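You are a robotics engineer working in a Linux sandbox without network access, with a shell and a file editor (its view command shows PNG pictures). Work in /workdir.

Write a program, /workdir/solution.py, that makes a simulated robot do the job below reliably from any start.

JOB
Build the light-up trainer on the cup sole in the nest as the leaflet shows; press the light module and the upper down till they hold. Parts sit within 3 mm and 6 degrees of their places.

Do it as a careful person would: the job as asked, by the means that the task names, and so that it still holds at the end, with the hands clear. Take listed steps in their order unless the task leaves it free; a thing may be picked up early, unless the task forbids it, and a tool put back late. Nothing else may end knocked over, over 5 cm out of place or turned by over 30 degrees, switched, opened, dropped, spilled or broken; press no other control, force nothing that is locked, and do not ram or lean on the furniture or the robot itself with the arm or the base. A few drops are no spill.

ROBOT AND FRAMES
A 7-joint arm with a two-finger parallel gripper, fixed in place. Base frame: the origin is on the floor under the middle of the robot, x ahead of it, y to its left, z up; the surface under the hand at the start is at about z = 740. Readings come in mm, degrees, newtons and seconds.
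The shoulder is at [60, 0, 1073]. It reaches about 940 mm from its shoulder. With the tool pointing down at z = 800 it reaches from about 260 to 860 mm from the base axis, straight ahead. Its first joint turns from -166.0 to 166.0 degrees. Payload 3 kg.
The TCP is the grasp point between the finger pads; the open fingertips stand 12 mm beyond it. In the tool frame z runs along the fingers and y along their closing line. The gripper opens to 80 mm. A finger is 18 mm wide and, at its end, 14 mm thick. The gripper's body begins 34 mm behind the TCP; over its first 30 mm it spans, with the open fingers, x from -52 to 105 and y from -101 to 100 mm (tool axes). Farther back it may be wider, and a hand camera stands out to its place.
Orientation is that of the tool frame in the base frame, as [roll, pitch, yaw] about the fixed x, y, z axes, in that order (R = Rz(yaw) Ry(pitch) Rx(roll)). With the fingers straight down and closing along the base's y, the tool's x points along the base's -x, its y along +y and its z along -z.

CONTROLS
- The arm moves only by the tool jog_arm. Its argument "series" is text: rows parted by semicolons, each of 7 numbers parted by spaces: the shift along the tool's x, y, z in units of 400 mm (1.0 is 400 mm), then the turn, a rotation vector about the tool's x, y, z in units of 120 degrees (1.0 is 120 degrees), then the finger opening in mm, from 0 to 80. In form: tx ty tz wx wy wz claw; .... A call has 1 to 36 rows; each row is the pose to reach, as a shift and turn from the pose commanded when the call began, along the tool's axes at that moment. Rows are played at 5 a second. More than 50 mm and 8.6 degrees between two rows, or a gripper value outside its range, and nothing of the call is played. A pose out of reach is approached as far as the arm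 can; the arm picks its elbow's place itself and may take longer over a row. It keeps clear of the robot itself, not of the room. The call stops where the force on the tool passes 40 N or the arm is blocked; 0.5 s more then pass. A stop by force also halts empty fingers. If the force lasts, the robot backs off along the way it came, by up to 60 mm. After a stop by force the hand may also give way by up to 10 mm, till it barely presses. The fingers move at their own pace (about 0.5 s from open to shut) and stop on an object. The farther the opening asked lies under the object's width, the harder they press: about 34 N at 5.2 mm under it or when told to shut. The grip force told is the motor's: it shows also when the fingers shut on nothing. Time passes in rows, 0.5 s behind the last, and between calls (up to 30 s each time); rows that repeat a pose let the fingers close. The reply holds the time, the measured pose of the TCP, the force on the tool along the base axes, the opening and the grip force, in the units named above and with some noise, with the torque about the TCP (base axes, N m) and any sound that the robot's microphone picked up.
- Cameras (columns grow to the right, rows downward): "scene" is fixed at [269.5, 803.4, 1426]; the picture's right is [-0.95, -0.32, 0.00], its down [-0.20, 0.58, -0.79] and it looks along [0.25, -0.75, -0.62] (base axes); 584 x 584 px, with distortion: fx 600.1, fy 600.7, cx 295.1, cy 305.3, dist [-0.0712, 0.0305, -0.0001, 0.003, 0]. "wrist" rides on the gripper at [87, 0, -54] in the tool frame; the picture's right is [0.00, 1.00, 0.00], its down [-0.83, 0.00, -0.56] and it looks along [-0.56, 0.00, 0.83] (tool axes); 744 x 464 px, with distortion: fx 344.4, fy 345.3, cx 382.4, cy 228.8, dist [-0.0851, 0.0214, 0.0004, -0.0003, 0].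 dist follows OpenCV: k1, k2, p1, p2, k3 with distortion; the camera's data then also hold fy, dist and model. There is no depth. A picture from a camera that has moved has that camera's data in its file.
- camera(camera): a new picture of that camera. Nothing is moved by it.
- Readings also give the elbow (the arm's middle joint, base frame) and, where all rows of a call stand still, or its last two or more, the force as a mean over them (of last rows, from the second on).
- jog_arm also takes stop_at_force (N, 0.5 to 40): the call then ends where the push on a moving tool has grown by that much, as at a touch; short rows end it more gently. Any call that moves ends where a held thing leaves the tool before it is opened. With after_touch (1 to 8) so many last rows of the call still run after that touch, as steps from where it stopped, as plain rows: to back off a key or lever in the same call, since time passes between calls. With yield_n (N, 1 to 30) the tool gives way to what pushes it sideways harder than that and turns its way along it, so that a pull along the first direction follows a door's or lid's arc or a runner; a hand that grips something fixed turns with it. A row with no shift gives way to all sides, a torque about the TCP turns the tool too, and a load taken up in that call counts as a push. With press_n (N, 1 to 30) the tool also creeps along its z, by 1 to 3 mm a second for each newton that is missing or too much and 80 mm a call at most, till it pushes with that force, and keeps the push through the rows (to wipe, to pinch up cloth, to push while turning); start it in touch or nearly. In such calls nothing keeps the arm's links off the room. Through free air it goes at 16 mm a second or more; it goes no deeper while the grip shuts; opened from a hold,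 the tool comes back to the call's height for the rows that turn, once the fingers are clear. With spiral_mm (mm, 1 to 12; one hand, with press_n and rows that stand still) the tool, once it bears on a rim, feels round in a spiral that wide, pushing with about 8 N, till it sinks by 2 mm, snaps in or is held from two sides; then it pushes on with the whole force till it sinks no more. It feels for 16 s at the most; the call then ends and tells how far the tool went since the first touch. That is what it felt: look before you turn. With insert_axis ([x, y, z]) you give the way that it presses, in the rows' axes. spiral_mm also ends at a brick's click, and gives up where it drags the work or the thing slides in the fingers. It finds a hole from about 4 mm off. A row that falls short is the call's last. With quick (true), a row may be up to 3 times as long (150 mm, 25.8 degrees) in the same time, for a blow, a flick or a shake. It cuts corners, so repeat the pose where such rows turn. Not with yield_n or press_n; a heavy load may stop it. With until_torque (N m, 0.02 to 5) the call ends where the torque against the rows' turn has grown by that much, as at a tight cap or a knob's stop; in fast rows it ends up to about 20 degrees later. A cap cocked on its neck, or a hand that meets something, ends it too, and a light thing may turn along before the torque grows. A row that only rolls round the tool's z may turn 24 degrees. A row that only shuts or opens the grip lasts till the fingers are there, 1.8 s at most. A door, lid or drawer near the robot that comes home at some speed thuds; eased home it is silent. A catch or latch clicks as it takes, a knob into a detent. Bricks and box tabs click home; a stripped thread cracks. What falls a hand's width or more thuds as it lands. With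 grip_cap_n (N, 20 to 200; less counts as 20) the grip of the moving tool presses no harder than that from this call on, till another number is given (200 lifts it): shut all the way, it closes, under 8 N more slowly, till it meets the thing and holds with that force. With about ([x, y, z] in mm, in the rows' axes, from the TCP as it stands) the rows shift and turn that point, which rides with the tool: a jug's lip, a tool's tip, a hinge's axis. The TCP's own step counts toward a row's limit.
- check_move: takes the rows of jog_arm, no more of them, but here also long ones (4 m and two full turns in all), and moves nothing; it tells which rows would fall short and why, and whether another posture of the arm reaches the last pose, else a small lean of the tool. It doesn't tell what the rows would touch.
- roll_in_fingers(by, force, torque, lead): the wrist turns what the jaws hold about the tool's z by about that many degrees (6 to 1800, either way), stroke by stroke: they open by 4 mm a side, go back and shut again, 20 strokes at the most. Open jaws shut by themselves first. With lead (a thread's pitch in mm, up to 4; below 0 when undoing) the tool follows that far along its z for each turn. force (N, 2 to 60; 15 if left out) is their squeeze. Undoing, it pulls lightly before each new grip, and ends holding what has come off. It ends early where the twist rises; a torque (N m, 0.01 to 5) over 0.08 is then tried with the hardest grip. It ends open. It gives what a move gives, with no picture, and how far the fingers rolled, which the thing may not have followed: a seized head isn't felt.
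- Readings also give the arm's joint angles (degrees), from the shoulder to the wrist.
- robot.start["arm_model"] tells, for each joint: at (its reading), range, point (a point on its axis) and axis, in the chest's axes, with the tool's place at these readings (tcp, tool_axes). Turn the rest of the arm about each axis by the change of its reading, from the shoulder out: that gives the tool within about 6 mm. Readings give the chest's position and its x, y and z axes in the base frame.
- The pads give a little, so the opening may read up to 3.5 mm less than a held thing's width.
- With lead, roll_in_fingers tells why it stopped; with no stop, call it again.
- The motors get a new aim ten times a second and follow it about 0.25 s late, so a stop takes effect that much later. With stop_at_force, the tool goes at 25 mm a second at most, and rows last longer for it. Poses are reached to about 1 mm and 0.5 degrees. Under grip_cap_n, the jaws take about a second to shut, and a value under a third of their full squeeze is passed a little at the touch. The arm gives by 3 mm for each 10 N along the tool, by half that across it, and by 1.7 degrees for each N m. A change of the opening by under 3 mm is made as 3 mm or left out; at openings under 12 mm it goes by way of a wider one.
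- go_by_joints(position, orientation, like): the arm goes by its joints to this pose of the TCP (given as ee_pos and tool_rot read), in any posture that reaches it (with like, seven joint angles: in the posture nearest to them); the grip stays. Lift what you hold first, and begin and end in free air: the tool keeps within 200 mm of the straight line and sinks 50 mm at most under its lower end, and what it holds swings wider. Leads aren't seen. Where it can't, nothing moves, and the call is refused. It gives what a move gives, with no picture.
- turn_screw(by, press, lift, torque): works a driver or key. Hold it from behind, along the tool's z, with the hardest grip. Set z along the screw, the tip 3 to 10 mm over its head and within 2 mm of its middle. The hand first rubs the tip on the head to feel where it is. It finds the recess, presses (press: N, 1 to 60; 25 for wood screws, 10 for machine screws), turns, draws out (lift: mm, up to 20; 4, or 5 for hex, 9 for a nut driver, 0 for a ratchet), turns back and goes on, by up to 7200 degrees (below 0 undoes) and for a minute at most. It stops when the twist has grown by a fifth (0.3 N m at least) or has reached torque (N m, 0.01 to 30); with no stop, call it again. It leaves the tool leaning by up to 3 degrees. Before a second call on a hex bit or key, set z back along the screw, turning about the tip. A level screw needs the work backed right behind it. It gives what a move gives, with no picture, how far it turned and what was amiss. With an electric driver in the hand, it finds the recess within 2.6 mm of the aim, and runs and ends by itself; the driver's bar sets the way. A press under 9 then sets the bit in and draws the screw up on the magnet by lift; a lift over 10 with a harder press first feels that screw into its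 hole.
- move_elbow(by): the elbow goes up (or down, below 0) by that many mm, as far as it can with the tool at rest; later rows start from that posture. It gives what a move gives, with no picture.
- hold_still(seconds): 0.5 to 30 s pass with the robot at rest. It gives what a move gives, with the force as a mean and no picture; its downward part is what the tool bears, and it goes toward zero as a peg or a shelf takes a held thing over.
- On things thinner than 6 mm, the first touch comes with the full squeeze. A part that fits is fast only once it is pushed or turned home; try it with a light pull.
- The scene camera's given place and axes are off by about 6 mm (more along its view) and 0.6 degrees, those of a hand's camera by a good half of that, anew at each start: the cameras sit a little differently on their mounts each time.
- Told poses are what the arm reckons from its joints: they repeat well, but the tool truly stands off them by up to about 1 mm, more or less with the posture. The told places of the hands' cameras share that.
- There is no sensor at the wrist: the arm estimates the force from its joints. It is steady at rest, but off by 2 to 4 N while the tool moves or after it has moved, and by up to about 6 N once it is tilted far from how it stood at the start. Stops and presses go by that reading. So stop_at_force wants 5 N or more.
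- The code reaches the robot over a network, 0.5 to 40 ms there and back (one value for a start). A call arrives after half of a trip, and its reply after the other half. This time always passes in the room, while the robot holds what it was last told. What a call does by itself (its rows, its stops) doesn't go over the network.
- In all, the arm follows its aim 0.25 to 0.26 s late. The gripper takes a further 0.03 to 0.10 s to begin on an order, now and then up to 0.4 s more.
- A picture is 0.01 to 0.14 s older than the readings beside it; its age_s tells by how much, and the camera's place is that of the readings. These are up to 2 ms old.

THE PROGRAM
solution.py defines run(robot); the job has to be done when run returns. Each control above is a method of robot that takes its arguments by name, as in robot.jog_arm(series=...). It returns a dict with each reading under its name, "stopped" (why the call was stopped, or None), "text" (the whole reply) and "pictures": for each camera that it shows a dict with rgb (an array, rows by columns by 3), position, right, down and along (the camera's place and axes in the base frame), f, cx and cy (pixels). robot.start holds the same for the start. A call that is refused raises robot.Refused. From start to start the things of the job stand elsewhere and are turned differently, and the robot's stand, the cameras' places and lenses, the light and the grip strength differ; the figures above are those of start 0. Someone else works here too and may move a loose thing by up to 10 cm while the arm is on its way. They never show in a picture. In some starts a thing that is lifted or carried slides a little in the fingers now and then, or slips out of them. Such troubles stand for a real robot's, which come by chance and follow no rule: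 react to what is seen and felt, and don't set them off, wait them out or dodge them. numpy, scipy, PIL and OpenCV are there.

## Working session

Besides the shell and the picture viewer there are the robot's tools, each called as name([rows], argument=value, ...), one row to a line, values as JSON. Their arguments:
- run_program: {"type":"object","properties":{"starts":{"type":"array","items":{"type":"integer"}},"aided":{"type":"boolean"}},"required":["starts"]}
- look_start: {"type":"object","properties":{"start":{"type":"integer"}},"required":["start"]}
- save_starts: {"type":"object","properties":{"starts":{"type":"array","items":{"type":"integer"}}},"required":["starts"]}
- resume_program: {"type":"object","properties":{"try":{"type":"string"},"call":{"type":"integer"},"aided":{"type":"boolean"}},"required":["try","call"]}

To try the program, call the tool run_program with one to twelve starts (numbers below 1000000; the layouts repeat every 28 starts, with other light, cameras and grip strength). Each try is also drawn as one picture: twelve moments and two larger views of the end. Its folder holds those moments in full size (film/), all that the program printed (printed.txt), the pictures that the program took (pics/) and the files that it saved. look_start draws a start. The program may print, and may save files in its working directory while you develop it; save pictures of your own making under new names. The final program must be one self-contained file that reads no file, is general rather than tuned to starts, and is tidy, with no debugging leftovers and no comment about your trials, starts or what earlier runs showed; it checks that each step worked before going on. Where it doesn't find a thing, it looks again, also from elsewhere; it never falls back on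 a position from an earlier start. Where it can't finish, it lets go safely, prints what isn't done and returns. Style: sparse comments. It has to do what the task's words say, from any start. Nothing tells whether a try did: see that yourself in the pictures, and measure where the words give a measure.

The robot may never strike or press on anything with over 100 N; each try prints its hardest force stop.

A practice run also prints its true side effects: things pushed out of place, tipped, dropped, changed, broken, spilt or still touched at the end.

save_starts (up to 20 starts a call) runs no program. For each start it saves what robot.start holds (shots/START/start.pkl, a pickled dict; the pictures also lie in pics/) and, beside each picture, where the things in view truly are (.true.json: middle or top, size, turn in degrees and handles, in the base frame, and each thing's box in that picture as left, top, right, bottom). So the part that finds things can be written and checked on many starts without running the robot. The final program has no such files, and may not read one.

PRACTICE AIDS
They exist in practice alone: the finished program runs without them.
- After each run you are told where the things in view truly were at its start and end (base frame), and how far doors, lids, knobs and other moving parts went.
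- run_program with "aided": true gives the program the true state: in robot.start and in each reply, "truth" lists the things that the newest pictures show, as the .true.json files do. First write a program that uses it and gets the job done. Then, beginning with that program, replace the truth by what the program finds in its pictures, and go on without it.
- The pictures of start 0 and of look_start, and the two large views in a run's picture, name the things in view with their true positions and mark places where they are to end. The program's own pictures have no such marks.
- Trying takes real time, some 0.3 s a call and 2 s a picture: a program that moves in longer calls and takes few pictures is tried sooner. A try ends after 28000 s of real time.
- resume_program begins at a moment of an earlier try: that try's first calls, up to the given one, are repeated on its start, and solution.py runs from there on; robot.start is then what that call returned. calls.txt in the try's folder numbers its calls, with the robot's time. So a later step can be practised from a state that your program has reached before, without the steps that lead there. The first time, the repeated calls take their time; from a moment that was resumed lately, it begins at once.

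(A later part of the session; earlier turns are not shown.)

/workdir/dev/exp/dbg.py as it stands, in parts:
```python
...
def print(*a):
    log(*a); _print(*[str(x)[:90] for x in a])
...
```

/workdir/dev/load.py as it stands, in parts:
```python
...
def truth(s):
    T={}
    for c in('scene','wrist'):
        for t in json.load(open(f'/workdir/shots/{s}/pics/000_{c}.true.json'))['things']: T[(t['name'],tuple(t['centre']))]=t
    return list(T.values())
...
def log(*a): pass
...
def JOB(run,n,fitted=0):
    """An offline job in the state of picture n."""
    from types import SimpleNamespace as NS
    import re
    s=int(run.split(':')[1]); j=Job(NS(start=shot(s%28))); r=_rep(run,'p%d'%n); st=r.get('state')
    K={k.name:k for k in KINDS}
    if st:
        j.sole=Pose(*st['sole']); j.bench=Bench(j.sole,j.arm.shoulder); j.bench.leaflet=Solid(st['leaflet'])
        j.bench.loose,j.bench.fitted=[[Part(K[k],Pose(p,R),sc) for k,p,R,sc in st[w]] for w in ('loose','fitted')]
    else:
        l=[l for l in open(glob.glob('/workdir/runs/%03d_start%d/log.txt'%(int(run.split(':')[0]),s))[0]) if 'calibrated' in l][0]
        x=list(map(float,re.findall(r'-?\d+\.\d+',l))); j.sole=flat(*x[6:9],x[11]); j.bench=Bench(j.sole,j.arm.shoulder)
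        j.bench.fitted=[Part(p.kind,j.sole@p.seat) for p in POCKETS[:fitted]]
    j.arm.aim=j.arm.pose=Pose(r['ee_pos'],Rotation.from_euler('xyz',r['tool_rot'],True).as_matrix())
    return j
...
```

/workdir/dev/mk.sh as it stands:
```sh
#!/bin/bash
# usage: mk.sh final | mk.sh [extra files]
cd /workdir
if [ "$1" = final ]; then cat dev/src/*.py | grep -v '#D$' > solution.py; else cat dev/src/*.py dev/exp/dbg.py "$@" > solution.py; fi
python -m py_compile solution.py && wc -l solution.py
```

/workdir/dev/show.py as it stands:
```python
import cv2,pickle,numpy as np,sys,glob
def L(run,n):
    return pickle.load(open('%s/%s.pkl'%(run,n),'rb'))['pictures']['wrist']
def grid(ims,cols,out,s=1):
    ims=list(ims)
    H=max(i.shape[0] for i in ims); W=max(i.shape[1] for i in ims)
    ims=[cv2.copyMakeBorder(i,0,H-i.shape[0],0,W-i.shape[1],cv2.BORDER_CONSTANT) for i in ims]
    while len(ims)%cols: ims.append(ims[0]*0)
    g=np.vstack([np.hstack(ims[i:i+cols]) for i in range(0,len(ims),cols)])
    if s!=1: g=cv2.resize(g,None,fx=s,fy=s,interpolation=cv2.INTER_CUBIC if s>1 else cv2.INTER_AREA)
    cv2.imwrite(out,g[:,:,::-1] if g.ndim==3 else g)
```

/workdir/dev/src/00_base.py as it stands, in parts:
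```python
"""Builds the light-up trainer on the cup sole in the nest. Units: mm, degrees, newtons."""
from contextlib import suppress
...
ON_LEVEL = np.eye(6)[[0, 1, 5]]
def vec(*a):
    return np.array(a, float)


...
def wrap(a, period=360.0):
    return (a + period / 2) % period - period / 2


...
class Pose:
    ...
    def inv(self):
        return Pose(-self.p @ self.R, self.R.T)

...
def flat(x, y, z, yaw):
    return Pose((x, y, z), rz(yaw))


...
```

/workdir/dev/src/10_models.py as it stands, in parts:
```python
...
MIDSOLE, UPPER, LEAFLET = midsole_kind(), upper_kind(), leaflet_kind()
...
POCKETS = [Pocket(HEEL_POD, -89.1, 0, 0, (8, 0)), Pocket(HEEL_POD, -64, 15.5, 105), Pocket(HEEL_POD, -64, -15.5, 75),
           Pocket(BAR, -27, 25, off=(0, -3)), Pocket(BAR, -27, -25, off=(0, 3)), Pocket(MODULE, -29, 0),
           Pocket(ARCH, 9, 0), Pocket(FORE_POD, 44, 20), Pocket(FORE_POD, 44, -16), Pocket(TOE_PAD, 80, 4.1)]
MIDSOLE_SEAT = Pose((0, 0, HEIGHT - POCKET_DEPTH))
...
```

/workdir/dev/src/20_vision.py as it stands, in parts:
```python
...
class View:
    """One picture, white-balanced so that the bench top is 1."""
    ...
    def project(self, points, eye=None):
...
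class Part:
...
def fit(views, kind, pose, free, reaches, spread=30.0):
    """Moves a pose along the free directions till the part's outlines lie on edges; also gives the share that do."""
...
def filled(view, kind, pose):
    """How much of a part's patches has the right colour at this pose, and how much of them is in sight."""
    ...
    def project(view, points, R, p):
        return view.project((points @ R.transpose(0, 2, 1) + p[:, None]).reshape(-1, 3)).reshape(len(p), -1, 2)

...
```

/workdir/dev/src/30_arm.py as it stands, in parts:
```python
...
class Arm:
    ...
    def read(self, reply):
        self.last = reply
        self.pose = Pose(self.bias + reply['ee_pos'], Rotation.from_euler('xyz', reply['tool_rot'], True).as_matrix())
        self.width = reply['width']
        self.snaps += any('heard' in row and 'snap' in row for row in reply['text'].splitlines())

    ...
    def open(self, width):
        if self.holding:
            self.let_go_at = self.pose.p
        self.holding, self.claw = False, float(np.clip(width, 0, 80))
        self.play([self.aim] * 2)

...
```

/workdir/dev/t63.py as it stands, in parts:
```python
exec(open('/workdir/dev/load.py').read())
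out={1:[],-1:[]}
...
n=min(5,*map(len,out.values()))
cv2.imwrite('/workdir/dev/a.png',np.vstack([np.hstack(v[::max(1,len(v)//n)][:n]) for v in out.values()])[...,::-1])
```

```bash
cd /workdir; ls runs/047_start202 runs/047_start202/pics | head -30; ls runs/047_start202/pics | wc -l; tail -5 runs/047_start202/calls.txt; cat runs/047_start202/printed.txt; f=$(ls runs/047_start202/pics/*.json | tail -1); cat $f | head -c 900
```

```text
runs/047_start202:
calls.txt
film
film.png
pics
printed.txt
solution.py

runs/047_start202/pics:
000_scene.json
000_scene.png
000_wrist.json
000_wrist.png
002_wrist.json
002_wrist.png
005_wrist.json
005_wrist.png
007_wrist.json
007_wrist.png
010_wrist.json
010_wrist.png
013_wrist.json
013_wrist.png
017_wrist.json
017_wrist.png
021_wrist.json
021_wrist.png
024_wrist.json
024_wrist.png
028_wrist.json
190
518 810.7 s jog_arm
519 812.2 s jog_arm
520 814.5 s jog_arm
521 814.6 s camera
522 815.5 s jog_arm
Trouble: the heel pod is not where it was seen
The trainer is built.
{"position": [329.7, 538.6, 1085.7], "right": [-0.6998, 0.7144, -0.0013], "down": [0.7064, 0.6922, 0.1477], "along": [0.1065, 0.1024, -0.989], "f": 344.4, "cx": 382.4, "cy": 228.8, "fy": 345.3, "dist": [-0.0851, 0.0214, 0.0004, -0.0003, 0], "model": "radial", "age_s": 0.088}
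```

```bash
cd /workdir; cat > dev/verify.py <<'EOF'
"""verify.py RUN : for each start the picture with all ten small parts, with each part's measured offset, and the midsole"""
exec(open('/workdir/dev/load.py').read())
import os,re
def soleof(s):
    for k in range(s%28,1000,28):
        if os.path.exists(f'/workdir/shots/{k}'):
            for t in truth(k):
                if t['name']=='cup sole': return flat(*t['centre'][:2],761.6,t['yaw'])
    for d in sorted(glob.glob('/workdir/runs/*_start*')):
        if int(d.split('start')[1])%28==s%28 and os.path.exists(d+'/log.txt'):
            l=[l for l in open(d+'/log.txt') if 'calibrated' in l]
            if l:
                x=list(map(float,re.findall(r'-?\d+\.\d+',l[0]))); return flat(*x[6:9],x[11])
def view(f):
    p=json.load(open(f)); p['rgb']=cv2.imread(f[:-5]+'.png')[...,::-1].copy(); return View({'pictures':{'wrist':p},'width':0})
rows=[]
for d in [d for a in sys.argv[1:] for d in sorted(glob.glob('/workdir/runs/%s*'%a))]:
    s=int(d.split('start')[1]); S=soleof(s); best=(-1,); bm=(-1,)
    for f in sorted(glob.glob(d+'/pics/*_wrist.json'))[-45:]:
        p=json.load(open(f))
        if np.linalg.norm(vec(*p['position'])-S.p)>260: continue
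        v=view(f)
        sc=sum(np.prod(filled(v,q.kind,S@q.seat)) for q in POCKETS)
        if sc>best[0]: best=(sc,v,f)
        sc=np.prod(filled(v,MIDSOLE,S@MIDSOLE_SEAT))
        if sc>bm[0]: bm=(sc,v,f)
    v=best[1]
    P=[fit([v],q.kind,S@q.seat,ON_LEVEL[:3 if q.kind.period else 2],(9,6,4,2))[0] for q in POCKETS]
    A=np.array([S.inv(p.p)[:2] for p in P]); B=np.array([q.seat.p[:2] for q in POCKETS])
    M,_=cv2.estimateAffinePartial2D(np.float32(B),np.float32(A),method=cv2.LMEDS); res=A-(B@M[:,:2].T+M[:,2])
    print(s,'score %.1f'%best[0],'off',np.linalg.norm(res,axis=1).round(1),'yaw',np.round([wrap((S.inv@p).yaw,180) for p,q in zip(P,POCKETS) if q.kind.period],1),'midsole %.2f'%bm[0])
    ims=[]
    for w,z in((v,8.4),(bm[1],16.4)):
        x,y=np.meshgrid(np.arange(-128,128,0.8),np.arange(56,-56,-0.8))
        uv=np.float32(w.project(S(np.c_[x.ravel(),y.ravel(),np.full(x.size,z)]))).reshape(*x.shape,2)
        ims.append(cv2.remap(w.pic['rgb'],uv,None,cv2.INTER_LINEAR))
    im=np.hstack(ims); cv2.putText(im,str(s),(2,14),0,0.55,(255,255,0),2); rows.append(im)
if len(rows)%2: rows.append(rows[0]*0)
cv2.imwrite('/workdir/dev/a.png',np.vstack([np.hstack(rows[i:i+2]) for i in range(0,len(rows),2)])[...,::-1])
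EOF
python dev/verify.py 047
```

```text
200 score 9.4 off [0.2 0.2 0.3 0.3 0.3 0.7 0.4 0.9 0.2 0.6] yaw [-0.4  0.9 -0.7 -0.   1.2] midsole 1.00
201 score 8.5 off [0.3 0.1 0.4 0.2 0.  0.5 0.4 0.5 0.2 0.5] yaw [-0.3 -0.6  0.1 -0.2 -0.2] midsole 0.94
202 score 9.5 off [0.3 0.4 0.5 0.4 0.1 0.6 0.6 0.7 0.5 0.8] yaw [-0.8 -0.2 -0.4 -0.4 -5.9] midsole 1.00
203 score 9.6 off [0.2 0.1 0.4 0.1 0.2 0.2 0.  0.5 0.2 0.5] yaw [-0.4  0.  -0.1 -0.3 -4.4] midsole 1.00
204 score 9.2 off [0.1 0.2 0.3 0.3 0.1 0.3 0.2 0.5 0.4 0.7] yaw [ 1.1  1.  -0.2  0.2 -3.1] midsole 1.00
205 score 8.9 off [0.6 0.3 0.5 0.3 0.  0.1 0.5 0.7 0.3 1.1] yaw [0.4 1.  0.3 0.6 0.4] midsole 0.99
206 score 9.2 off [0.3 0.1 0.2 0.  0.2 0.4 0.4 0.9 0.1 0.7] yaw [ 1.3  0.6 -0.2 -0.2  0.5] midsole 1.00
207 score 9.4 off [0.3 0.3 0.2 1.2 0.2 0.5 0.6 0.8 0.5 0.9] yaw [-8.3  0.9 -0.   0.3 -6.6] midsole 1.00
208 score 8.3 off [0.2 0.2 0.4 0.3 0.  0.7 0.3 0.6 0.3 0.3] yaw [-0.3  0.8 -0.2  0.2 -0.6] midsole 0.99
209 score 8.6 off [0.1 0.5 0.4 1.3 0.2 0.4 0.3 0.3 0.3 0.2] yaw [-6.9  1.2  0.7  0.5 -3. ] midsole 0.99
210 score 9.0 off [0.6 0.2 0.3 0.2 0.1 0.2 0.4 0.4 0.4 0.9] yaw [-0.3 -0.2 -1.1 -0.6  0. ] midsole 1.00
211 score 7.4 off [0.3 0.2 0.4 0.3 6.1 0.5 0.2 0.6 0.4 0.5] yaw [-0.7  0.  -0.7 -0.8  1.3] midsole 0.95
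```

View /workdir/dev/a.png

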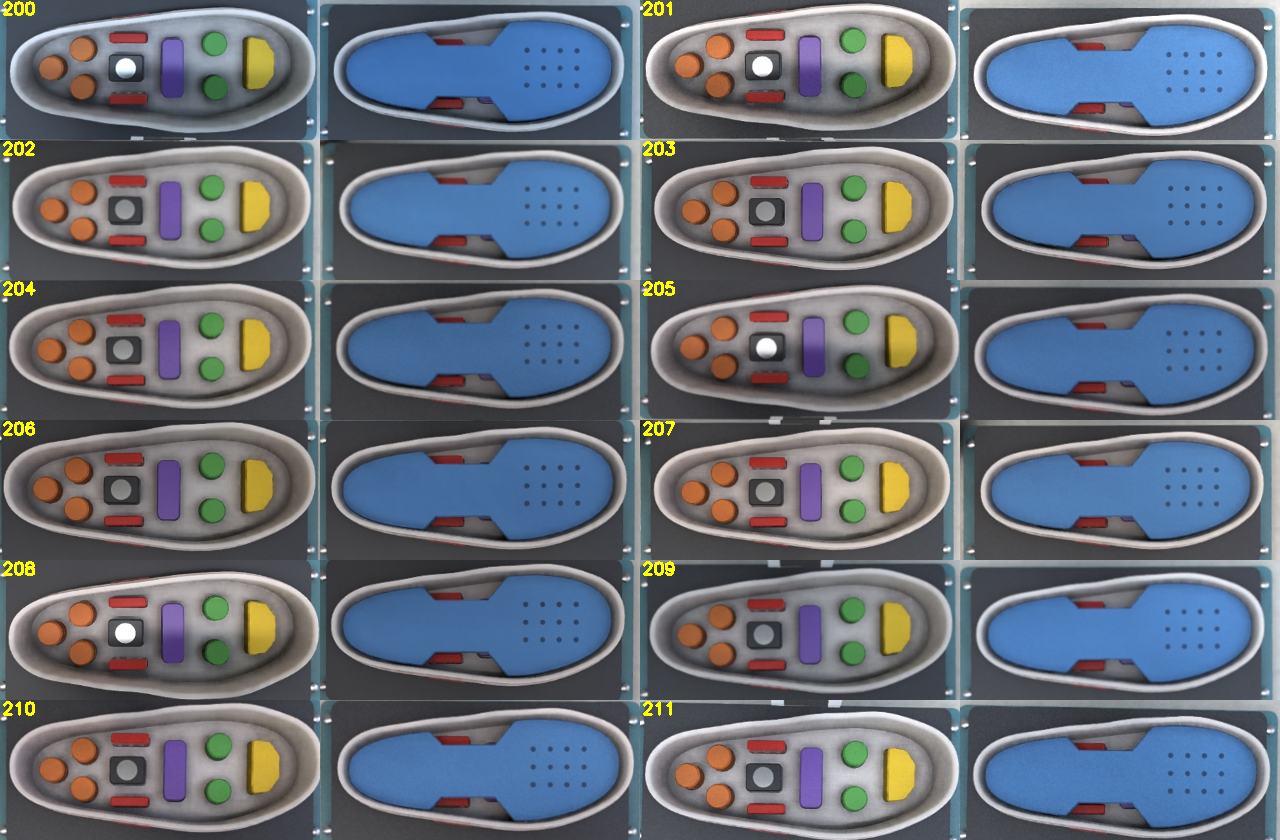

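```bash
cd /workdir; dev/mk.sh
```

```text
1890 solution.py
```

run_program(starts=[202,207,211], aided=true)

```text
start 202: the program ran to its end; ended at 806 s after 531 calls; force stops 0; side effects: none; picture: runs/048_start202/film.png
truly, at the start (base frame, mm): heel pod middle [463.0, 185.0, 747.0], turned -92.0 degrees; heel pod middle [675.0, 314.0, 747.0], turned -18.0 degrees; heel pod middle [467.0, 426.0, 747.0], turned -52.0 degrees; forefoot pod middle [532.0, 382.0, 747.0], turned -61.0 degrees; forefoot pod middle [507.0, 587.0, 747.0], turned 70.0 degrees; light bar middle [477.0, 268.0, 747.0], turned 62.0 degrees; light bar middle [232.0, 577.0, 747.0], turned 141.0 degrees; arch support middle [543.0, 453.0, 747.0], turned 68.0 degrees; toe pad middle [463.0, 644.0, 748.0], turned 170.0 degrees; midsole middle [133.0, 612.0, 744.0], turned 55.0 degrees; light module middle [575.0, 301.0, 747.0], turned 13.0 degrees; lasted upper middle [332.0, 783.0, 771.0], turned 141.0 degrees
truly, at the end (base frame, mm): lasted upper middle [364.0, 571.0, 836.0], turned -45.0 degrees; cup sole middle [364.0, 571.0, 766.0], turned -45.0 degrees; leaflet middle [553.0, 819.0, 873.0], turned -48.0 degrees
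Trouble: the heel pod is not where it was seen
solution.py:1379: UserWarning: Gimbal lock detected. Setting third angle to zero since it is not possible to uniquely determine all angles.
  log('examine', kind.name, [(p.pose, round(p.score, 2)) for p in found if p.kind is kind])  #D
The trainer is built.

start 207: the program ran to its end; ended at 736 s after 506 calls; force stops 0; side effects: none; picture: runs/048_start207/film.png
truly, at the start (base frame, mm): heel pod middle [720.0, 134.0, 747.0], turned 16.0 degrees; heel pod middle [494.0, 317.0, 747.0], turned -148.0 degrees; heel pod middle [618.0, 500.0, 747.0], turned -136.0 degrees; forefoot pod middle [681.0, 219.0, 747.0], turned -99.0 degrees; forefoot pod middle [556.0, 43.0, 747.0], turned -151.0 degrees; light bar middle [508.0, 206.0, 747.0], turned 135.0 degrees; light bar middle [429.0, 386.0, 747.0], turned 146.0 degrees; arch support middle [709.0, 431.0, 747.0], turned -14.0 degrees; toe pad middle [710.0, 352.0, 748.0], turned 40.0 degrees; midsole middle [198.0, 476.0, 744.0], turned 82.0 degrees; light module middle [643.0, 277.0, 747.0], turned 8.0 degrees; lasted upper middle [413.0, 684.0, 774.0], turned 120.0 degrees; cup sole middle [505.0, 429.0, 766.0], turned -45.0 degrees
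truly, at the end (base frame, mm): lasted upper middle [505.0, 430.0, 836.0], turned -45.0 degrees; cup sole middle [505.0, 430.0, 766.0], turned -45.0 degrees; leaflet middle [727.0, 657.0, 873.0], turned -45.0 degrees
Trouble: the heel pod is not where it was seen
The trainer is built.

start 211: the program ran to its end; ended at 833 s after 560 calls; force stops 0; side effects: none; picture: runs/048_start211/film.png
truly, at the start (base frame, mm): heel pod middle [332.0, 533.0, 747.0], turned -163.0 degrees; heel pod middle [885.0, 294.0, 747.0], turned -24.0 degrees; heel pod middle [766.0, 385.0, 747.0], turned 166.0 degrees; forefoot pod middle [297.0, 440.0, 747.0], turned -38.0 degrees; forefoot pod middle [519.0, 544.0, 747.0], turned -74.0 degrees; light bar middle [643.0, 232.0, 747.0], turned 39.0 degrees; light bar middle [597.0, 271.0, 747.0], turned 69.0 degrees; arch support middle [818.0, 315.0, 747.0], turned -174.0 degrees; toe pad middle [737.0, 267.0, 748.0], turned 36.0 degrees; midsole middle [147.0, 486.0, 744.0], turned 98.0 degrees; light module middle [643.0, 41.0, 747.0], turned 25.0 degrees; lasted upper middle [321.0, 787.0, 774.0], turned 49.0 degrees; cup sole middle [505.0, 429.0, 766.0], turned -45.0 degrees
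truly, at the end (base frame, mm): lasted upper middle [504.0, 430.0, 836.0], turned -45.0 degrees; cup sole middle [505.0, 430.0, 766.0], turned -45.0 degrees; leaflet middle [712.0, 662.0, 873.0], turned -42.0 degrees
solution.py:1379: UserWarning: Gimbal lock detected. Setting third angle to zero since it is not possible to uniquely determine all angles.
  log('examine', kind.name, [(p.pose, round(p.score, 2)) for p in found if p.kind is kind])  #D
The trainer is built.
```

```bash
cd /workdir; for s in 202 207 211; do echo == $s; grep -B4 -A4 'STOP' runs/048_start$s/log.txt | cut -c1-260; grep 'sits \(toe\|light bar\)' runs/048_start$s/log.txt | cut -c1-220; done
```

```text
== 202
  289 p38 sits light bar (0.0 0.2 0.0 | 0.0 0.0 -0.9) 0.53 0.9 [('light', -27, 25, 1, -179, 0), ('cup s', 0, 1, 5, 0, 0)]
  343 p44 sits light bar (-0.5 0.2 0.0 | 0.0 0.0 1.3) 0.79 1.0 [('light', -28, -24, 1, -179, 0), ('light', -26, 25, 1, -179, 0), ('cup s', 1, 1, 5, 0, 0)]
  608 p70 sits toe pad (1.6 0.2 0.0 | 0.0 0.0 -1.6) 0.61 0.99 [('toe p', 80, 5, 1, 0, 0), ('cup s', 1, 1, 5, 0, 0)]
== 207
  300 p42 sits light bar (-0.2 0.1 0.0 | 0.0 0.0 0.3) 0.54 0.94 [('light', -28, 24, 1, 0, 0), ('cup s', 1, 0, 5, 0, 0)]
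  356 p48 sits light bar (-0.5 -0.2 0.0 | 0.0 0.0 1.1) 1.0 1.0 [('light', -28, -25, 1, -178, 0), ('light', -28, 24, 1, 0, 0), ('cup s', 0, 0, 5, 0, 0)]
  585 p73 sits toe pad (2.1 -0.7 0.0 | 0.0 0.0 0.7) 0.47 1.0 [('toe p', 81, 3, 1, 0, 0), ('cup s', 1, -1, 5, 0, 0)]
== 211
  335 p42 sits light bar (-0.3 -0.1 0.0 | 0.0 0.0 0.3) 0.99 1.0 [('light', -27, 25, 1, -179, 0), ('cup s', 1, 1, 5, 0, 0)]
  387 p47 sits light bar (-0.3 -0.5 0.0 | 0.0 0.0 0.4) 0.61 0.96 [('light', -27, -25, 1, -179, 0), ('light', -28, 25, 1, -179, 0), ('cup s', 0, 0, 5, 0, 0)]
  666 p77 sits toe pad (2.1 -1.1 0.0 | 0.0 0.0 -0.5) 0.58 1.0 [('toe p', 81, 4, 1, 0, 0), ('cup s', 2, 0, 5, 0, 0)]
```

```bash
cd /workdir; for d in 047_start202 047_start207 047_start203; do echo $d; awk '{d=$2-p; p=$2; if($4=="camera") printf "[%d cam]\n",$1; else printf "%.1f%s ",d,($4=="jog_arm"?"":"E")}' runs/$d/calls.txt | tail -n +14 | awk 'length>30' | cut -c1-200; done; cat runs/*/log.txt | grep STOP | cut -c1-200 | tail -20
```

```text
047_start202
1.0 2.1 1.0 1.1 1.1 1.0 [46 cam]
1.1 1.6 1.1 1.2 1.1 1.2 1.1 1.1 2.2 1.1 1.0 5.7 2.0 1.5 1.1 1.6 2.1 1.4 1.5 4.4 [70 cam]
1.0 2.1 1.0 1.1 1.1 1.2 1.1 1.0 [92 cam]
1.1 1.6 0.9 1.2 1.1 2.0 1.5 1.8 0.9 2.0 1.5 1.2 2.7 2.3 1.3 1.6 2.3 [113 cam]
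1.2 2.1 1.0 1.1 1.2 1.1 1.1 1.0 [126 cam]
1.2 1.5 0.9 1.2 1.7 1.5 1.7 2.0 1.5 1.1 2.8 2.3 1.3 1.6 2.3 [145 cam]
1.1 1.6 0.9 1.2 1.9 1.6 1.7 0.9 1.8 1.6 1.1 0.9 2.4 1.4 1.5 2.4 [175 cam]
1.2 1.5 0.9 1.2 1.1 1.5 1.2 1.8 1.1 1.0 1.1 1.5 1.3 1.7 2.0 1.5 1.2 0.9 2.3 1.4 1.5 6.8 [215 cam]
0.9 2.2 0.9 1.1 1.2 0.9 [228 cam]
1.2 1.5 1.0 1.1 1.2 1.1 1.9 1.4 1.7 1.0 1.6 1.6 1.1 0.9 2.2 1.4 1.7 1.7 1.6 2.3 [252 cam]
1.0 2.2 0.9 1.2 1.1 0.9 [266 cam]
1.2 1.5 0.9 1.7 1.3 1.7 1.5 1.6 1.1 0.9 2.4 1.1 1.6 6.7 1.1E [286 cam]
1.2 1.6 0.9 1.1 2.3 1.1 1.0 1.1 1.6 1.1 0.9 2.4 1.3 1.6 2.3 [316 cam]
0.9 2.2 0.9 1.1 1.2 1.1 0.9 [328 cam]
1.2 1.5 1.0 1.1 1.2 1.1 1.1 1.2 2.1 0.9 1.0 1.1 1.6 0.9 0.9 2.3 1.3 1.6 2.3 [351 cam]
1.0 2.1 1.0 1.1 1.1 1.7 1.0 [364 cam]
1.6 7.7 2.8 1.0E 1.3 1.4 1.1 1.2 1.7 2.4 [375 cam]
1.1 2.2 0.9 1.2 1.1 1.1 1.2 0.9 [386 cam]
1.2 1.5 0.9 1.2 1.1 2.2 0.9 0.9 1.6 1.1 1.0 2.1 1.3 1.5 2.4 [405 cam]
1.0 2.1 1.0 1.1 1.1 1.2 0.9 [419 cam]
1.4 1.1 1.1 3.3 1.1 1.6 1.7 1.1 4.2 1.3E 1.3 2.3 1.2 1.0 0.9 2.3 1.4 2.4 1.5 1.5 2.6 [445 cam]
1.2 2.1 0.9 1.2 1.1 1.0 [459 cam]
1.0 7.7 1.7 1.6 1.1 1.8 2.3 [467 cam]
1.6 7.7 1.1E 1.1 2.0 1.3 1.1 1.1 1.8 3.1 [489 cam]
1.4 1.2 1.1 1.1 2.3 1.3 2.0 1.7 1.4 1.3 2.1 1.4 1.7 1.8 1.5 2.3 [521 cam]
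047_start207
0.9 2.1 0.9 1.2 1.1 1.1 1.1 1.2 1.6 0.9 [48 cam]
1.2 1.5 1.1 1.2 1.1 1.1 1.1 1.8 1.3 1.1 1.0 1.1 1.9 1.5 1.2 1.5 2.2 1.4 1.5 4.4 [72 cam]
1.0 2.1 0.9 1.1 1.2 1.6 0.9 [84 cam]
1.2 1.5 0.9 1.2 1.1 1.9 1.4 1.7 1.9 1.6 1.1 2.7 2.4 1.6 1.6 2.3 [104 cam]
1.0 2.1 0.9 1.1 1.2 1.1 1.6 0.9 [119 cam]
1.1 1.5 1.0 1.1 1.1 1.8 1.2 1.7 1.4 1.5 1.1 2.7 2.3 1.7 1.1 1.6 2.3 [140 cam]
1.2 2.1 0.9 1.1 1.2 1.1 1.1 1.1 1.6 1.0 [157 cam]
1.2 1.5 0.9 1.1 1.1 1.2 1.1 1.1 1.7 1.5 1.3 1.7 0.9 1.4 1.5 1.1 0.9 2.4 1.3 1.5 2.3 [182 cam]
1.2 1.5 0.9 1.1 1.1 1.2 1.6 1.3 1.3 1.7 0.9 1.6 1.5 1.1 0.9 2.1 1.4 1.5 2.3 [215 cam]
1.1 2.1 1.0 1.1 1.6 0.9 [226 cam]
1.1 1.6 0.9 1.9 1.2 1.8 0.9 1.3 1.5 1.2 0.9 2.2 1.3 1.7 1.8 1.5 2.3 [247 cam]
1.0 2.1 0.9 1.1 1.1 1.2 1.1 1.1 0.9 [261 cam]
1.1 1.5 1.0 1.1 1.1 1.1 1.1 2.1 1.1 0.9 0.9 1.5 1.2 0.9 2.2 1.4 1.5 2.3 [283 cam]
0.9 2.2 0.9 1.1 1.1 1.2 1.1 1.1 0.9 [297 cam]
1.1 1.5 1.0 1.1 1.1 1.1 1.1 1.2 1.9 1.2 0.9 1.1 1.5 1.2 0.9 2.3 1.3 1.6 2.3 [320 cam]
1.0 2.1 0.9 1.2 1.1 1.1 1.1 1.2 1.1 0.9 [335 cam]
1.2 1.5 0.9 1.2 1.1 2.2 0.9 0.9 1.1 1.5 1.2 0.9 2.3 1.5 1.5 2.3 [355 cam]
1.0 2.1 1.0 1.1 1.1 1.1 1.1 1.2 1.6 0.9 [371 cam]
1.2 1.5 0.9 1.2 1.1 1.1 1.1 2.1 1.0 0.9 1.5 1.1 0.9 2.3 1.3 1.5 2.6 [392 cam]
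1.4 3.2 1.1 0.9 1.7 1.2 4.1 1.3 2.1 1.4 0.9 0.9 2.3 1.3 2.3 1.4 1.5 2.5 [425 cam]
1.0 2.1 0.9 1.1 1.7 0.9 [438 cam]
1.6 6.1 0.9E 1.1 2.4 1.2 1.1 1.0 1.7 4.5 [449 cam]
1.2 2.1 0.9 1.1 1.6 1.0 [458 cam]
1.4 1.1 1.1 1.2 1.1 2.4 1.3 1.1 1.7 1.3 1.3 2.1 1.4 1.7 1.7 1.6 2.3 0.8E [481 cam]
047_start203
1.0 2.1 0.9 1.1 1.1 1.2 0.9 [49 cam]
1.1 1.5 1.7 1.1 1.1 1.1 1.2 1.1 1.7 1.2 1.7 1.5 1.9 1.6 1.5 1.5 1.9 1.5 1.2 1.5 4.4 [74 cam]
1.0 2.1 0.9 1.1 1.2 1.1 0.9 [86 cam]
1.2 1.5 0.9 1.1 1.2 1.1 1.7 1.5 1.7 1.9 1.5 1.2 2.7 2.4 1.2 1.5 2.4 [107 cam]
1.0 2.1 0.9 1.1 1.1 1.2 1.1 0.9 [121 cam]
1.5 4.2 1.3 1.3 1.1 1.1 1.8 1.9 [130 cam]
1.1 2.1 1.0 1.1 1.1 1.1 1.1 0.9 [141 cam]
1.1 1.5 1.0 1.1 1.1 1.5 1.3 1.7 1.7 1.5 1.2 2.7 2.1 1.3 1.5 6.8 [162 cam]
1.1 2.1 0.9 1.2 1.1 1.6 0.9 [174 cam]
1.2 1.5 0.9 1.1 1.7 1.4 1.7 1.3 1.6 1.1 0.9 2.3 1.3 1.6 2.3 [193 cam]
0.9 2.1 1.0 1.1 1.1 1.1 1.1 0.9 [208 cam]
1.2 1.5 0.9 1.9 1.4 1.7 0.9 1.8 1.5 1.1 0.9 2.3 1.4 1.5 2.3 [227 cam]
1.2 1.5 0.9 1.2 1.1 2.0 1.3 0.9 0.9 1.5 1.2 0.9 1.9 1.4 1.7 1.7 1.5 2.3 [261 cam]
1.2 1.5 0.9 1.1 1.1 1.2 1.1 1.1 2.0 1.3 0.9 0.9 1.5 1.1 0.9 2.3 1.4 1.5 2.3 [295 cam]
1.1 2.1 0.9 1.2 1.1 1.1 1.1 0.9 [308 cam]
1.2 1.5 0.9 1.2 2.1 0.9 0.9 1.2 1.5 1.1 0.9 2.3 1.4 1.5 2.3 [327 cam]
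1.2 2.1 0.9 1.1 1.2 0.9 [338 cam]
1.1 1.5 1.0 1.1 1.1 1.1 1.1 1.2 2.1 0.9 1.1 1.5 1.1 1.0 2.0 1.3 1.5 2.4 [360 cam]
1.1 2.2 0.9 1.1 1.1 1.1 0.9 [374 cam]
1.5 7.8 6.3 1.2E 1.4 1.6 1.0 1.1 1.1 1.7 2.0 [386 cam]
1.2 2.1 0.9 1.1 1.1 1.2 1.1 0.9 [397 cam]
1.2 1.5 0.9 1.1 1.1 1.1 1.2 2.1 0.9 0.9 1.5 1.2 0.9 2.1 1.4 1.5 2.5 [418 cam]
1.2 2.1 0.9 1.2 1.6 0.9 [430 cam]
1.3 1.1 1.2 1.1 1.1 3.1 1.3 1.4 1.7 1.1 4.2 1.3 2.3 0.9 0.9 2.4 1.3 2.3 1.4 1.5 2.5 [455 cam]
1.1 2.1 1.0 1.1 1.1 1.1 1.1 1.0 [472 cam]
1.5 7.8 1.3 1.3E 1.2 2.2 1.0 1.3 1.1 1.2 1.7 3.1 [485 cam]
1.4 1.1 1.1 2.0 1.1 1.8 2.1 1.7 1.5 1.4 2.1 1.2 1.8 1.7 1.5 2.3 [513 cam]
  514 p68 STOP stopped in row 15: the held thing left the tool; the commanded pose is now the measured one [423.8, 294.7, 797.6] [-0.6, -1.6, -1.8] []
  850 p108 STOP stopped in row 32: the force on the tool passed its limit at 40 N (the readings are from after the stop); the commanded pose is now the measured one [524.1, 401.7, 772.5] [-1.0, -1.4, 
  882 p111 STOP stopped in row 29: the force on the tool passed its limit at 40 N (the readings are from after the stop); the commanded pose is now the measured one [520.5, 396.6, 772.6] [-0.7, -2.9, 
  950 p117 STOP stopped in row 29: the force on the tool passed its limit at 40 N (the readings are from after the stop); the commanded pose is now the measured one [523.2, 394.8, 772.5] [-1.9, -1.1, 
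  984 p120 STOP stopped in row 28: the force on the tool passed its limit at 40 N (the readings are from after the stop); the commanded pose is now the measured one [522.7, 391.4, 772.1] [-1.1, -1.8, 
 1016 p123 STOP stopped in row 27: the force on the tool passed its limit at 40 N (the readings are from after the stop); the commanded pose is now the measured one [518.6, 396.9, 773.6] [-0.7, -1.3, 
 1050 p126 STOP stopped in row 29: the force on the tool passed its limit at 40 N (the readings are from after the stop); the commanded pose is now the measured one [526.4, 390.9, 772.9] [-0.9, -2.1, 
 1256 p150 STOP stopped in row 10: the held thing left the tool; the commanded pose is now the measured one [639.8, 307.7, 827.7] [-0.4, -1.9, -0.2] []
 1329 p163 STOP stopped in row 33: the held thing left the tool; the commanded pose is now the measured one [449.6, 274.7, 840.9] [0.9, -0.6, -0.6] []
  575 p77 STOP stopped in row 5: the held thing left the tool; the commanded pose is now the measured one [700.9, -242.6, 787.5] [-0.1, 1.0, -0.2] []
  678 p92 STOP stopped in row 29: the force on the tool passed its limit at 40 N (the readings are from after the stop); the commanded pose is now the measured one [600.8, 57.7, 773.2] [-1.0, 1.4, 2.5
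  843 p120 STOP stopped in row 26: the force on the tool passed its limit at 40 N (the readings are from after the stop); the commanded pose is now the measured one [596.6, 61.4, 772.8] [0.0, -2.1, 4.
  920 p134 STOP stopped in row 27: the force on the tool passed its limit at 40 N (the readings are from after the stop); the commanded pose is now the measured one [600.3, 56.1, 772.9] [0.6, 2.5, 2.3
 1736 p229 STOP stopped in row 11: the held thing left the tool; the commanded pose is now the measured one [610.6, 365.8, 887.0] [0.8, -0.4, 0.7] []
  312 p43 STOP stopped in row 7: the held thing left the tool; the commanded pose is now the measured one [496.5, 347.9, 827.7] [0.3, -0.3, 0.6] []
  203 p31 STOP stopped in row 21: the held thing left the tool; the commanded pose is now the measured one [594.5, 59.8, 829.0] [-0.3, 0.0, -1.1] []
  517 p62 STOP stopped in row 7: the held thing left the tool; the commanded pose is now the measured one [502.2, -120.9, 828.2] [-0.3, -1.2, 0.5] []
  297 p39 STOP stopped in row 3: the held thing left the tool; the commanded pose is now the measured one [633.9, 272.4, 827.9] [0.5, 0.1, -1.0] []
  464 p59 STOP stopped in row 5: the held thing left the tool; the commanded pose is now the measured one [558.4, 162.0, 788.4] [0.9, 2.1, 0.4] []
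  570 p71 STOP stopped in row 16: the held thing left the tool; the commanded pose is now the measured one [447.0, 413.9, 815.1] [-0.2, 0.3, 0.0] []
```

```bash
cd /workdir; cat > solution.py <<'EOF'
def run(robot):
    print(robot.start['text'][:600])
EOF
```

```text
(no output)
```

resume_program(try="047_start207", call=458, aided=true)

```text
start 207: the program ran to its end; ended at 653 s after 0 calls; force stops 1, the hardest at 40 N; side effects: lt upper is still touched; picture: runs/049_start207/film.png
truly, at the start (base frame, mm): heel pod middle [720.0, 134.0, 747.0], turned 16.0 degrees; heel pod middle [494.0, 317.0, 747.0], turned -148.0 degrees; heel pod middle [618.0, 500.0, 747.0], turned -136.0 degrees; forefoot pod middle [681.0, 219.0, 747.0], turned -99.0 degrees; forefoot pod middle [556.0, 43.0, 747.0], turned -151.0 degrees; light bar middle [508.0, 206.0, 747.0], turned 135.0 degrees; light bar middle [429.0, 386.0, 747.0], turned 146.0 degrees; arch support middle [709.0, 431.0, 747.0], turned -14.0 degrees; toe pad middle [710.0, 352.0, 748.0], turned 40.0 degrees; midsole middle [198.0, 476.0, 744.0], turned 82.0 degrees; light module middle [643.0, 277.0, 747.0], turned 8.0 degrees; lasted upper middle [413.0, 684.0, 774.0], turned 120.0 degrees; cup sole middle [505.0, 429.0, 766.0], turned -45.0 degrees
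truly, at the end (base frame, mm): light bar middle [468.0, 431.0, 762.0], turned 136.0 degrees; light bar middle [502.0, 467.0, 762.0], turned 135.0 degrees; midsole middle [505.0, 430.0, 774.0], turned -45.0 degrees; lasted upper middle [287.0, 647.0, 798.0], turned -180.0 degrees; cup sole middle [505.0, 430.0, 766.0], turned -45.0 degrees; leaflet middle [727.0, 657.0, 873.0], turned -45.0 degrees
taken
```

resume_program(try="047_start207", call=247, aided=true)

```text
start 207: the program ran to its end; ended at 353 s after 0 calls; force stops 1, the hardest at 40 N; side effects: none; picture: runs/050_start207/film.png
truly, at the start (base frame, mm): heel pod middle [720.0, 134.0, 747.0], turned 16.0 degrees; heel pod middle [494.0, 317.0, 747.0], turned -148.0 degrees; heel pod middle [618.0, 500.0, 747.0], turned -136.0 degrees; forefoot pod middle [681.0, 219.0, 747.0], turned -99.0 degrees; forefoot pod middle [556.0, 43.0, 747.0], turned -151.0 degrees; light bar middle [508.0, 206.0, 747.0], turned 135.0 degrees; light bar middle [429.0, 386.0, 747.0], turned 146.0 degrees; arch support middle [709.0, 431.0, 747.0], turned -14.0 degrees; toe pad middle [710.0, 352.0, 748.0], turned 40.0 degrees; midsole middle [198.0, 476.0, 744.0], turned 82.0 degrees; light module middle [643.0, 277.0, 747.0], turned 8.0 degrees; lasted upper middle [413.0, 684.0, 774.0], turned 120.0 degrees; cup sole middle [505.0, 429.0, 766.0], turned -45.0 degrees
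truly, at the end (base frame, mm): heel pod middle [448.0, 464.0, 762.0], turned 56.0 degrees; heel pod middle [470.0, 486.0, 762.0], turned -128.0 degrees; heel pod middle [441.0, 493.0, 762.0], turned -126.0 degrees; forefoot pod middle [681.0, 219.0, 747.0], turned -99.0 degrees; forefoot pod middle [556.0, 43.0, 747.0], turned -151.0 degrees; light bar middle [468.0, 431.0, 762.0], turned 136.0 degrees; light bar middle [503.0, 467.0, 762.0], turned 135.0 degrees; arch support middle [709.0, 431.0, 747.0], turned -14.0 degrees; toe pad middle [710.0, 352.0, 748.0], turned 40.0 degrees; midsole middle [198.0, 476.0, 744.0], turned 82.0 degrees; light module middle [484.0, 450.0, 763.0], turned -45.0 degrees; lasted upper middle [413.0, 684.0, 774.0], turned 120.0 degrees; cup sole middle [505.0, 430.0, 766.0], turned -45.0 degrees; leaflet middle [727.0, 657.0, 873.0], turned -45.0 degrees
taken
```

resume_program(try="047_start207", call=140, aided=true)

```text
start 207: the program ran to its end; ended at 208 s after 0 calls; force stops 0; side effects: none; picture: runs/051_start207/film.png
truly, at the start (base frame, mm): heel pod middle [720.0, 134.0, 747.0], turned 16.0 degrees; heel pod middle [494.0, 317.0, 747.0], turned -148.0 degrees; heel pod middle [618.0, 500.0, 747.0], turned -136.0 degrees; forefoot pod middle [681.0, 219.0, 747.0], turned -99.0 degrees; forefoot pod middle [556.0, 43.0, 747.0], turned -151.0 degrees; light bar middle [508.0, 206.0, 747.0], turned 135.0 degrees; light bar middle [429.0, 386.0, 747.0], turned 146.0 degrees; arch support middle [709.0, 431.0, 747.0], turned -14.0 degrees; toe pad middle [710.0, 352.0, 748.0], turned 40.0 degrees; midsole middle [198.0, 476.0, 744.0], turned 82.0 degrees; light module middle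 [643.0, 277.0, 747.0], turned 8.0 degrees; lasted upper middle [413.0, 684.0, 774.0], turned 120.0 degrees; cup sole middle [505.0, 429.0, 766.0], turned -45.0 degrees
truly, at the end (base frame, mm): heel pod middle [448.0, 464.0, 762.0], turned 57.0 degrees; heel pod middle [471.0, 485.0, 762.0], turned -125.0 degrees; heel pod middle [442.0, 492.0, 762.0], turned -126.0 degrees; forefoot pod middle [681.0, 219.0, 747.0], turned -99.0 degrees; forefoot pod middle [556.0, 43.0, 747.0], turned -151.0 degrees; light bar middle [508.0, 206.0, 747.0], turned 135.0 degrees; light bar middle [429.0, 386.0, 747.0], turned 146.0 degrees; arch support middle [709.0, 431.0, 747.0], turned -14.0 degrees; toe pad middle [710.0, 352.0, 748.0], turned 40.0 degrees; midsole middle [198.0, 476.0, 744.0], turned 82.0 degrees; light module middle [643.0, 277.0, 747.0], turned 8.0 degrees; lasted upper middle [413.0, 684.0, 774.0], turned 120.0 degrees; cup sole middle [506.0, 429.0, 766.0], turned -45.0 degrees; leaflet middle [727.0, 657.0, 873.0], turned -45.0 degrees
taken
```

resume_program(try="047_start207", call=215, aided=true)

```text
start 207: the program ran to its end; ended at 308 s after 0 calls; force stops 1, the hardest at 40 N; side effects: none; picture: runs/052_start207/film.png
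truly, at the start (base frame, mm): heel pod middle [720.0, 134.0, 747.0], turned 16.0 degrees; heel pod middle [494.0, 317.0, 747.0], turned -148.0 degrees; heel pod middle [618.0, 500.0, 747.0], turned -136.0 degrees; forefoot pod middle [681.0, 219.0, 747.0], turned -99.0 degrees; forefoot pod middle [556.0, 43.0, 747.0], turned -151.0 degrees; light bar middle [508.0, 206.0, 747.0], turned 135.0 degrees; light bar middle [429.0, 386.0, 747.0], turned 146.0 degrees; arch support middle [709.0, 431.0, 747.0], turned -14.0 degrees; toe pad middle [710.0, 352.0, 748.0], turned 40.0 degrees; midsole middle [198.0, 476.0, 744.0], turned 82.0 degrees; light module middle [643.0, 277.0, 747.0], turned 8.0 degrees; lasted upper middle [413.0, 684.0, 774.0], turned 120.0 degrees; cup sole middle [505.0, 429.0, 766.0], turned -45.0 degrees
truly, at the end (base frame, mm): heel pod middle [447.0, 464.0, 762.0], turned 55.0 degrees; heel pod middle [469.0, 486.0, 762.0], turned -126.0 degrees; heel pod middle [441.0, 492.0, 762.0], turned -126.0 degrees; forefoot pod middle [681.0, 219.0, 747.0], turned -99.0 degrees; forefoot pod middle [556.0, 43.0, 747.0], turned -151.0 degrees; light bar middle [467.0, 431.0, 762.0], turned 135.0 degrees; light bar middle [502.0, 466.0, 762.0], turned 134.0 degrees; arch support middle [709.0, 431.0, 747.0], turned -14.0 degrees; toe pad middle [710.0, 352.0, 748.0], turned 40.0 degrees; midsole middle [198.0, 476.0, 744.0], turned 82.0 degrees; light module middle [643.0, 277.0, 747.0], turned 8.0 degrees; lasted upper middle [413.0, 684.0, 774.0], turned 120.0 degrees; cup sole middle [504.0, 429.0, 766.0], turned -45.0 degrees; leaflet middle [727.0, 657.0, 873.0], turned -45.0 degrees
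taken
```

```bash
cd /workdir; awk '{d=$2-p; p=$2; if($1>=140 && $1<=247) printf "%d:%.1f%s ",$1,d,($4=="jog_arm"?"":substr($4,1,3))}' runs/047_start207/calls.txt
```

```text
140:0.0cam 141:2.2 142:0.0cam 143:4.5 144:0.1cam 145:4.4 146:0.0cam 147:1.2 148:2.1 149:0.9 150:1.1 151:1.2 152:1.1 153:1.1 154:1.1 155:1.6 156:1.0 157:0.0cam 158:1.5 159:2.6 160:0.0cam 161:1.2 162:1.5 163:0.9 164:1.1 165:1.1 166:1.2 167:1.1 168:1.1 169:1.7 170:1.5 171:1.3 172:1.7 173:0.9 174:1.4 175:1.5 176:1.1 177:0.9 178:2.4 179:1.3 180:1.5 181:2.3 182:0.0cam 183:3.0 184:0.0cam 185:2.7 186:0.0cam 187:1.0 188:2.1 189:0.9 190:1.6 191:1.0 192:0.0cam 193:1.5 194:3.4 195:0.0cam 196:1.2 197:1.5 198:0.9 199:1.1 200:1.1 201:1.2 202:1.6 203:1.3 204:1.3 205:1.7 206:0.9 207:1.6 208:1.5 209:1.1 210:0.9 211:2.1 212:1.4 213:1.5 214:2.3 215:0.1cam 216:2.7 217:0.0cam 218:3.9 219:0.1cam 220:1.1 221:2.1 222:1.0 223:1.1 224:1.6 225:0.9 226:0.0cam 227:1.6 228:3.9 229:0.1cam 230:1.1 231:1.6 232:0.9 233:1.9 234:1.2 235:1.8 236:0.9 237:1.3 238:1.5 239:1.2 240:0.9 241:2.2 242:1.3 243:1.7 244:1.8 245:1.5 246:2.3 247:0.0cam 
```

resume_program(try="047_start207", call=203, aided=true)

```text
start 207: the program ran to its end; ended at 291 s after 0 calls; force stops 0; side effects: lt pod0 is still touched; lt bar0 is still touched; picture: runs/053_start207/film.png
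truly, at the start (base frame, mm): heel pod middle [720.0, 134.0, 747.0], turned 16.0 degrees; heel pod middle [494.0, 317.0, 747.0], turned -148.0 degrees; heel pod middle [618.0, 500.0, 747.0], turned -136.0 degrees; forefoot pod middle [681.0, 219.0, 747.0], turned -99.0 degrees; forefoot pod middle [556.0, 43.0, 747.0], turned -151.0 degrees; light bar middle [508.0, 206.0, 747.0], turned 135.0 degrees; light bar middle [429.0, 386.0, 747.0], turned 146.0 degrees; arch support middle [709.0, 431.0, 747.0], turned -14.0 degrees; toe pad middle [710.0, 352.0, 748.0], turned 40.0 degrees; midsole middle [198.0, 476.0, 744.0], turned 82.0 degrees; light module middle [643.0, 277.0, 747.0], turned 8.0 degrees; lasted upper middle [413.0, 684.0, 774.0], turned 120.0 degrees; cup sole middle [505.0, 429.0, 766.0], turned -45.0 degrees
truly, at the end (base frame, mm): heel pod middle [447.0, 464.0, 762.0], turned 57.0 degrees; heel pod middle [470.0, 486.0, 762.0], turned -126.0 degrees; heel pod middle [441.0, 492.0, 762.0], turned -126.0 degrees; forefoot pod middle [681.0, 219.0, 747.0], turned -99.0 degrees; forefoot pod middle [556.0, 43.0, 747.0], turned -151.0 degrees; light bar middle [468.0, 431.0, 766.0], turned 135.0 degrees; light bar middle [503.0, 466.0, 762.0], turned 136.0 degrees; arch support middle [709.0, 431.0, 747.0], turned -14.0 degrees; toe pad middle [710.0, 352.0, 748.0], turned 40.0 degrees; midsole middle [198.0, 476.0, 744.0], turned 82.0 degrees; light module middle [643.0, 277.0, 747.0], turned 8.0 degrees; lasted upper middle [413.0, 684.0, 774.0], turned 120.0 degrees; cup sole middle [505.0, 430.0, 766.0], turned -45.0 degrees; leaflet middle [727.0, 657.0, 873.0], turned -45.0 degrees
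clock: 291.4
ee_pos: [470.4, 432.8, 780.9]
tool_rot: [179.8, 0.1, -135.0]
ft_force: [-1.2, -0.6, 2.0]
torque: [0.11, 0.01, -0.06]
width: 28.6
gripper_force: 39.4
joint angles: [43.0, 35.3, 3.4, 115.7, -3.5, 29.0, 3.8]
elbow: [240.1, 174.0, 1282.8]
joints allow a turn about the tool's z of: [150.0, -250.0]
chest position: [0.1, 0.0, 1073.0]
chest axes: [[1.0, 0.0, 0.0], [0.0, 1.0, 0.0], [0.0, 0.0, 1.0]]
stopped in row 4: the force on the tool changed by as much as was asked; the commanded pose now lies on the row's line, as far along as the tool got
```

resume_program(try="047_start207", call=207, aided=true)

```text
start 207: the program ran to its end; ended at 297 s after 0 calls; force stops 1, the hardest at 40 N; side effects: lt bar0 is still touched; picture: runs/054_start207/film.png
truly, at the start (base frame, mm): heel pod middle [720.0, 134.0, 747.0], turned 16.0 degrees; heel pod middle [494.0, 317.0, 747.0], turned -148.0 degrees; heel pod middle [618.0, 500.0, 747.0], turned -136.0 degrees; forefoot pod middle [681.0, 219.0, 747.0], turned -99.0 degrees; forefoot pod middle [556.0, 43.0, 747.0], turned -151.0 degrees; light bar middle [508.0, 206.0, 747.0], turned 135.0 degrees; light bar middle [429.0, 386.0, 747.0], turned 146.0 degrees; arch support middle [709.0, 431.0, 747.0], turned -14.0 degrees; toe pad middle [710.0, 352.0, 748.0], turned 40.0 degrees; midsole middle [198.0, 476.0, 744.0], turned 82.0 degrees; light module middle [643.0, 277.0, 747.0], turned 8.0 degrees; lasted upper middle [413.0, 684.0, 774.0], turned 120.0 degrees; cup sole middle [505.0, 429.0, 766.0], turned -45.0 degrees
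truly, at the end (base frame, mm): heel pod middle [447.0, 464.0, 762.0], turned 55.0 degrees; heel pod middle [441.0, 492.0, 762.0], turned -126.0 degrees; forefoot pod middle [681.0, 219.0, 747.0], turned -99.0 degrees; forefoot pod middle [556.0, 43.0, 747.0], turned -151.0 degrees; light bar middle [467.0, 431.0, 762.0], turned 135.0 degrees; light bar middle [502.0, 466.0, 762.0], turned 134.0 degrees; arch support middle [709.0, 431.0, 747.0], turned -14.0 degrees; toe pad middle [710.0, 352.0, 748.0], turned 40.0 degrees; midsole middle [198.0, 476.0, 744.0], turned 82.0 degrees; light module middle [643.0, 277.0, 747.0], turned 8.0 degrees; lasted upper middle [413.0, 684.0, 774.0], turned 120.0 degrees; cup sole middle [504.0, 429.0, 766.0], turned -45.0 degrees; leaflet middle [727.0, 657.0, 873.0], turned -45.0 degrees
clock: 296.9
ee_pos: [470.4, 432.7, 781.4]
tool_rot: [179.4, 0.2, -134.8]
ft_force: [-2.3, -1.2, 3.9]
mean force: [-1.72, -5.07, 10.23]
torque: [0.16, -0.08, -0.03]
width: 31.7
gripper_force: 0.5
joint angles: [42.5, 35.3, 3.8, 115.8, -3.3, 28.9, 3.3]
elbow: [239.9, 172.9, 1283.0]
joints allow a turn about the tool's z of: [150.0, -250.0]
chest position: [-0.0, -0.1, 1073.0]
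chest axes: [[1.0, 0.0, 0.0001], [0.0, 1.0, 0.0001], [-0.0001, -0.0001, 1.0]]
stops so far: 1, the hardest at 40 N
stopped in row 1: the force on the tool passed its limit at 40 N (the readings are from after the stop); th
```

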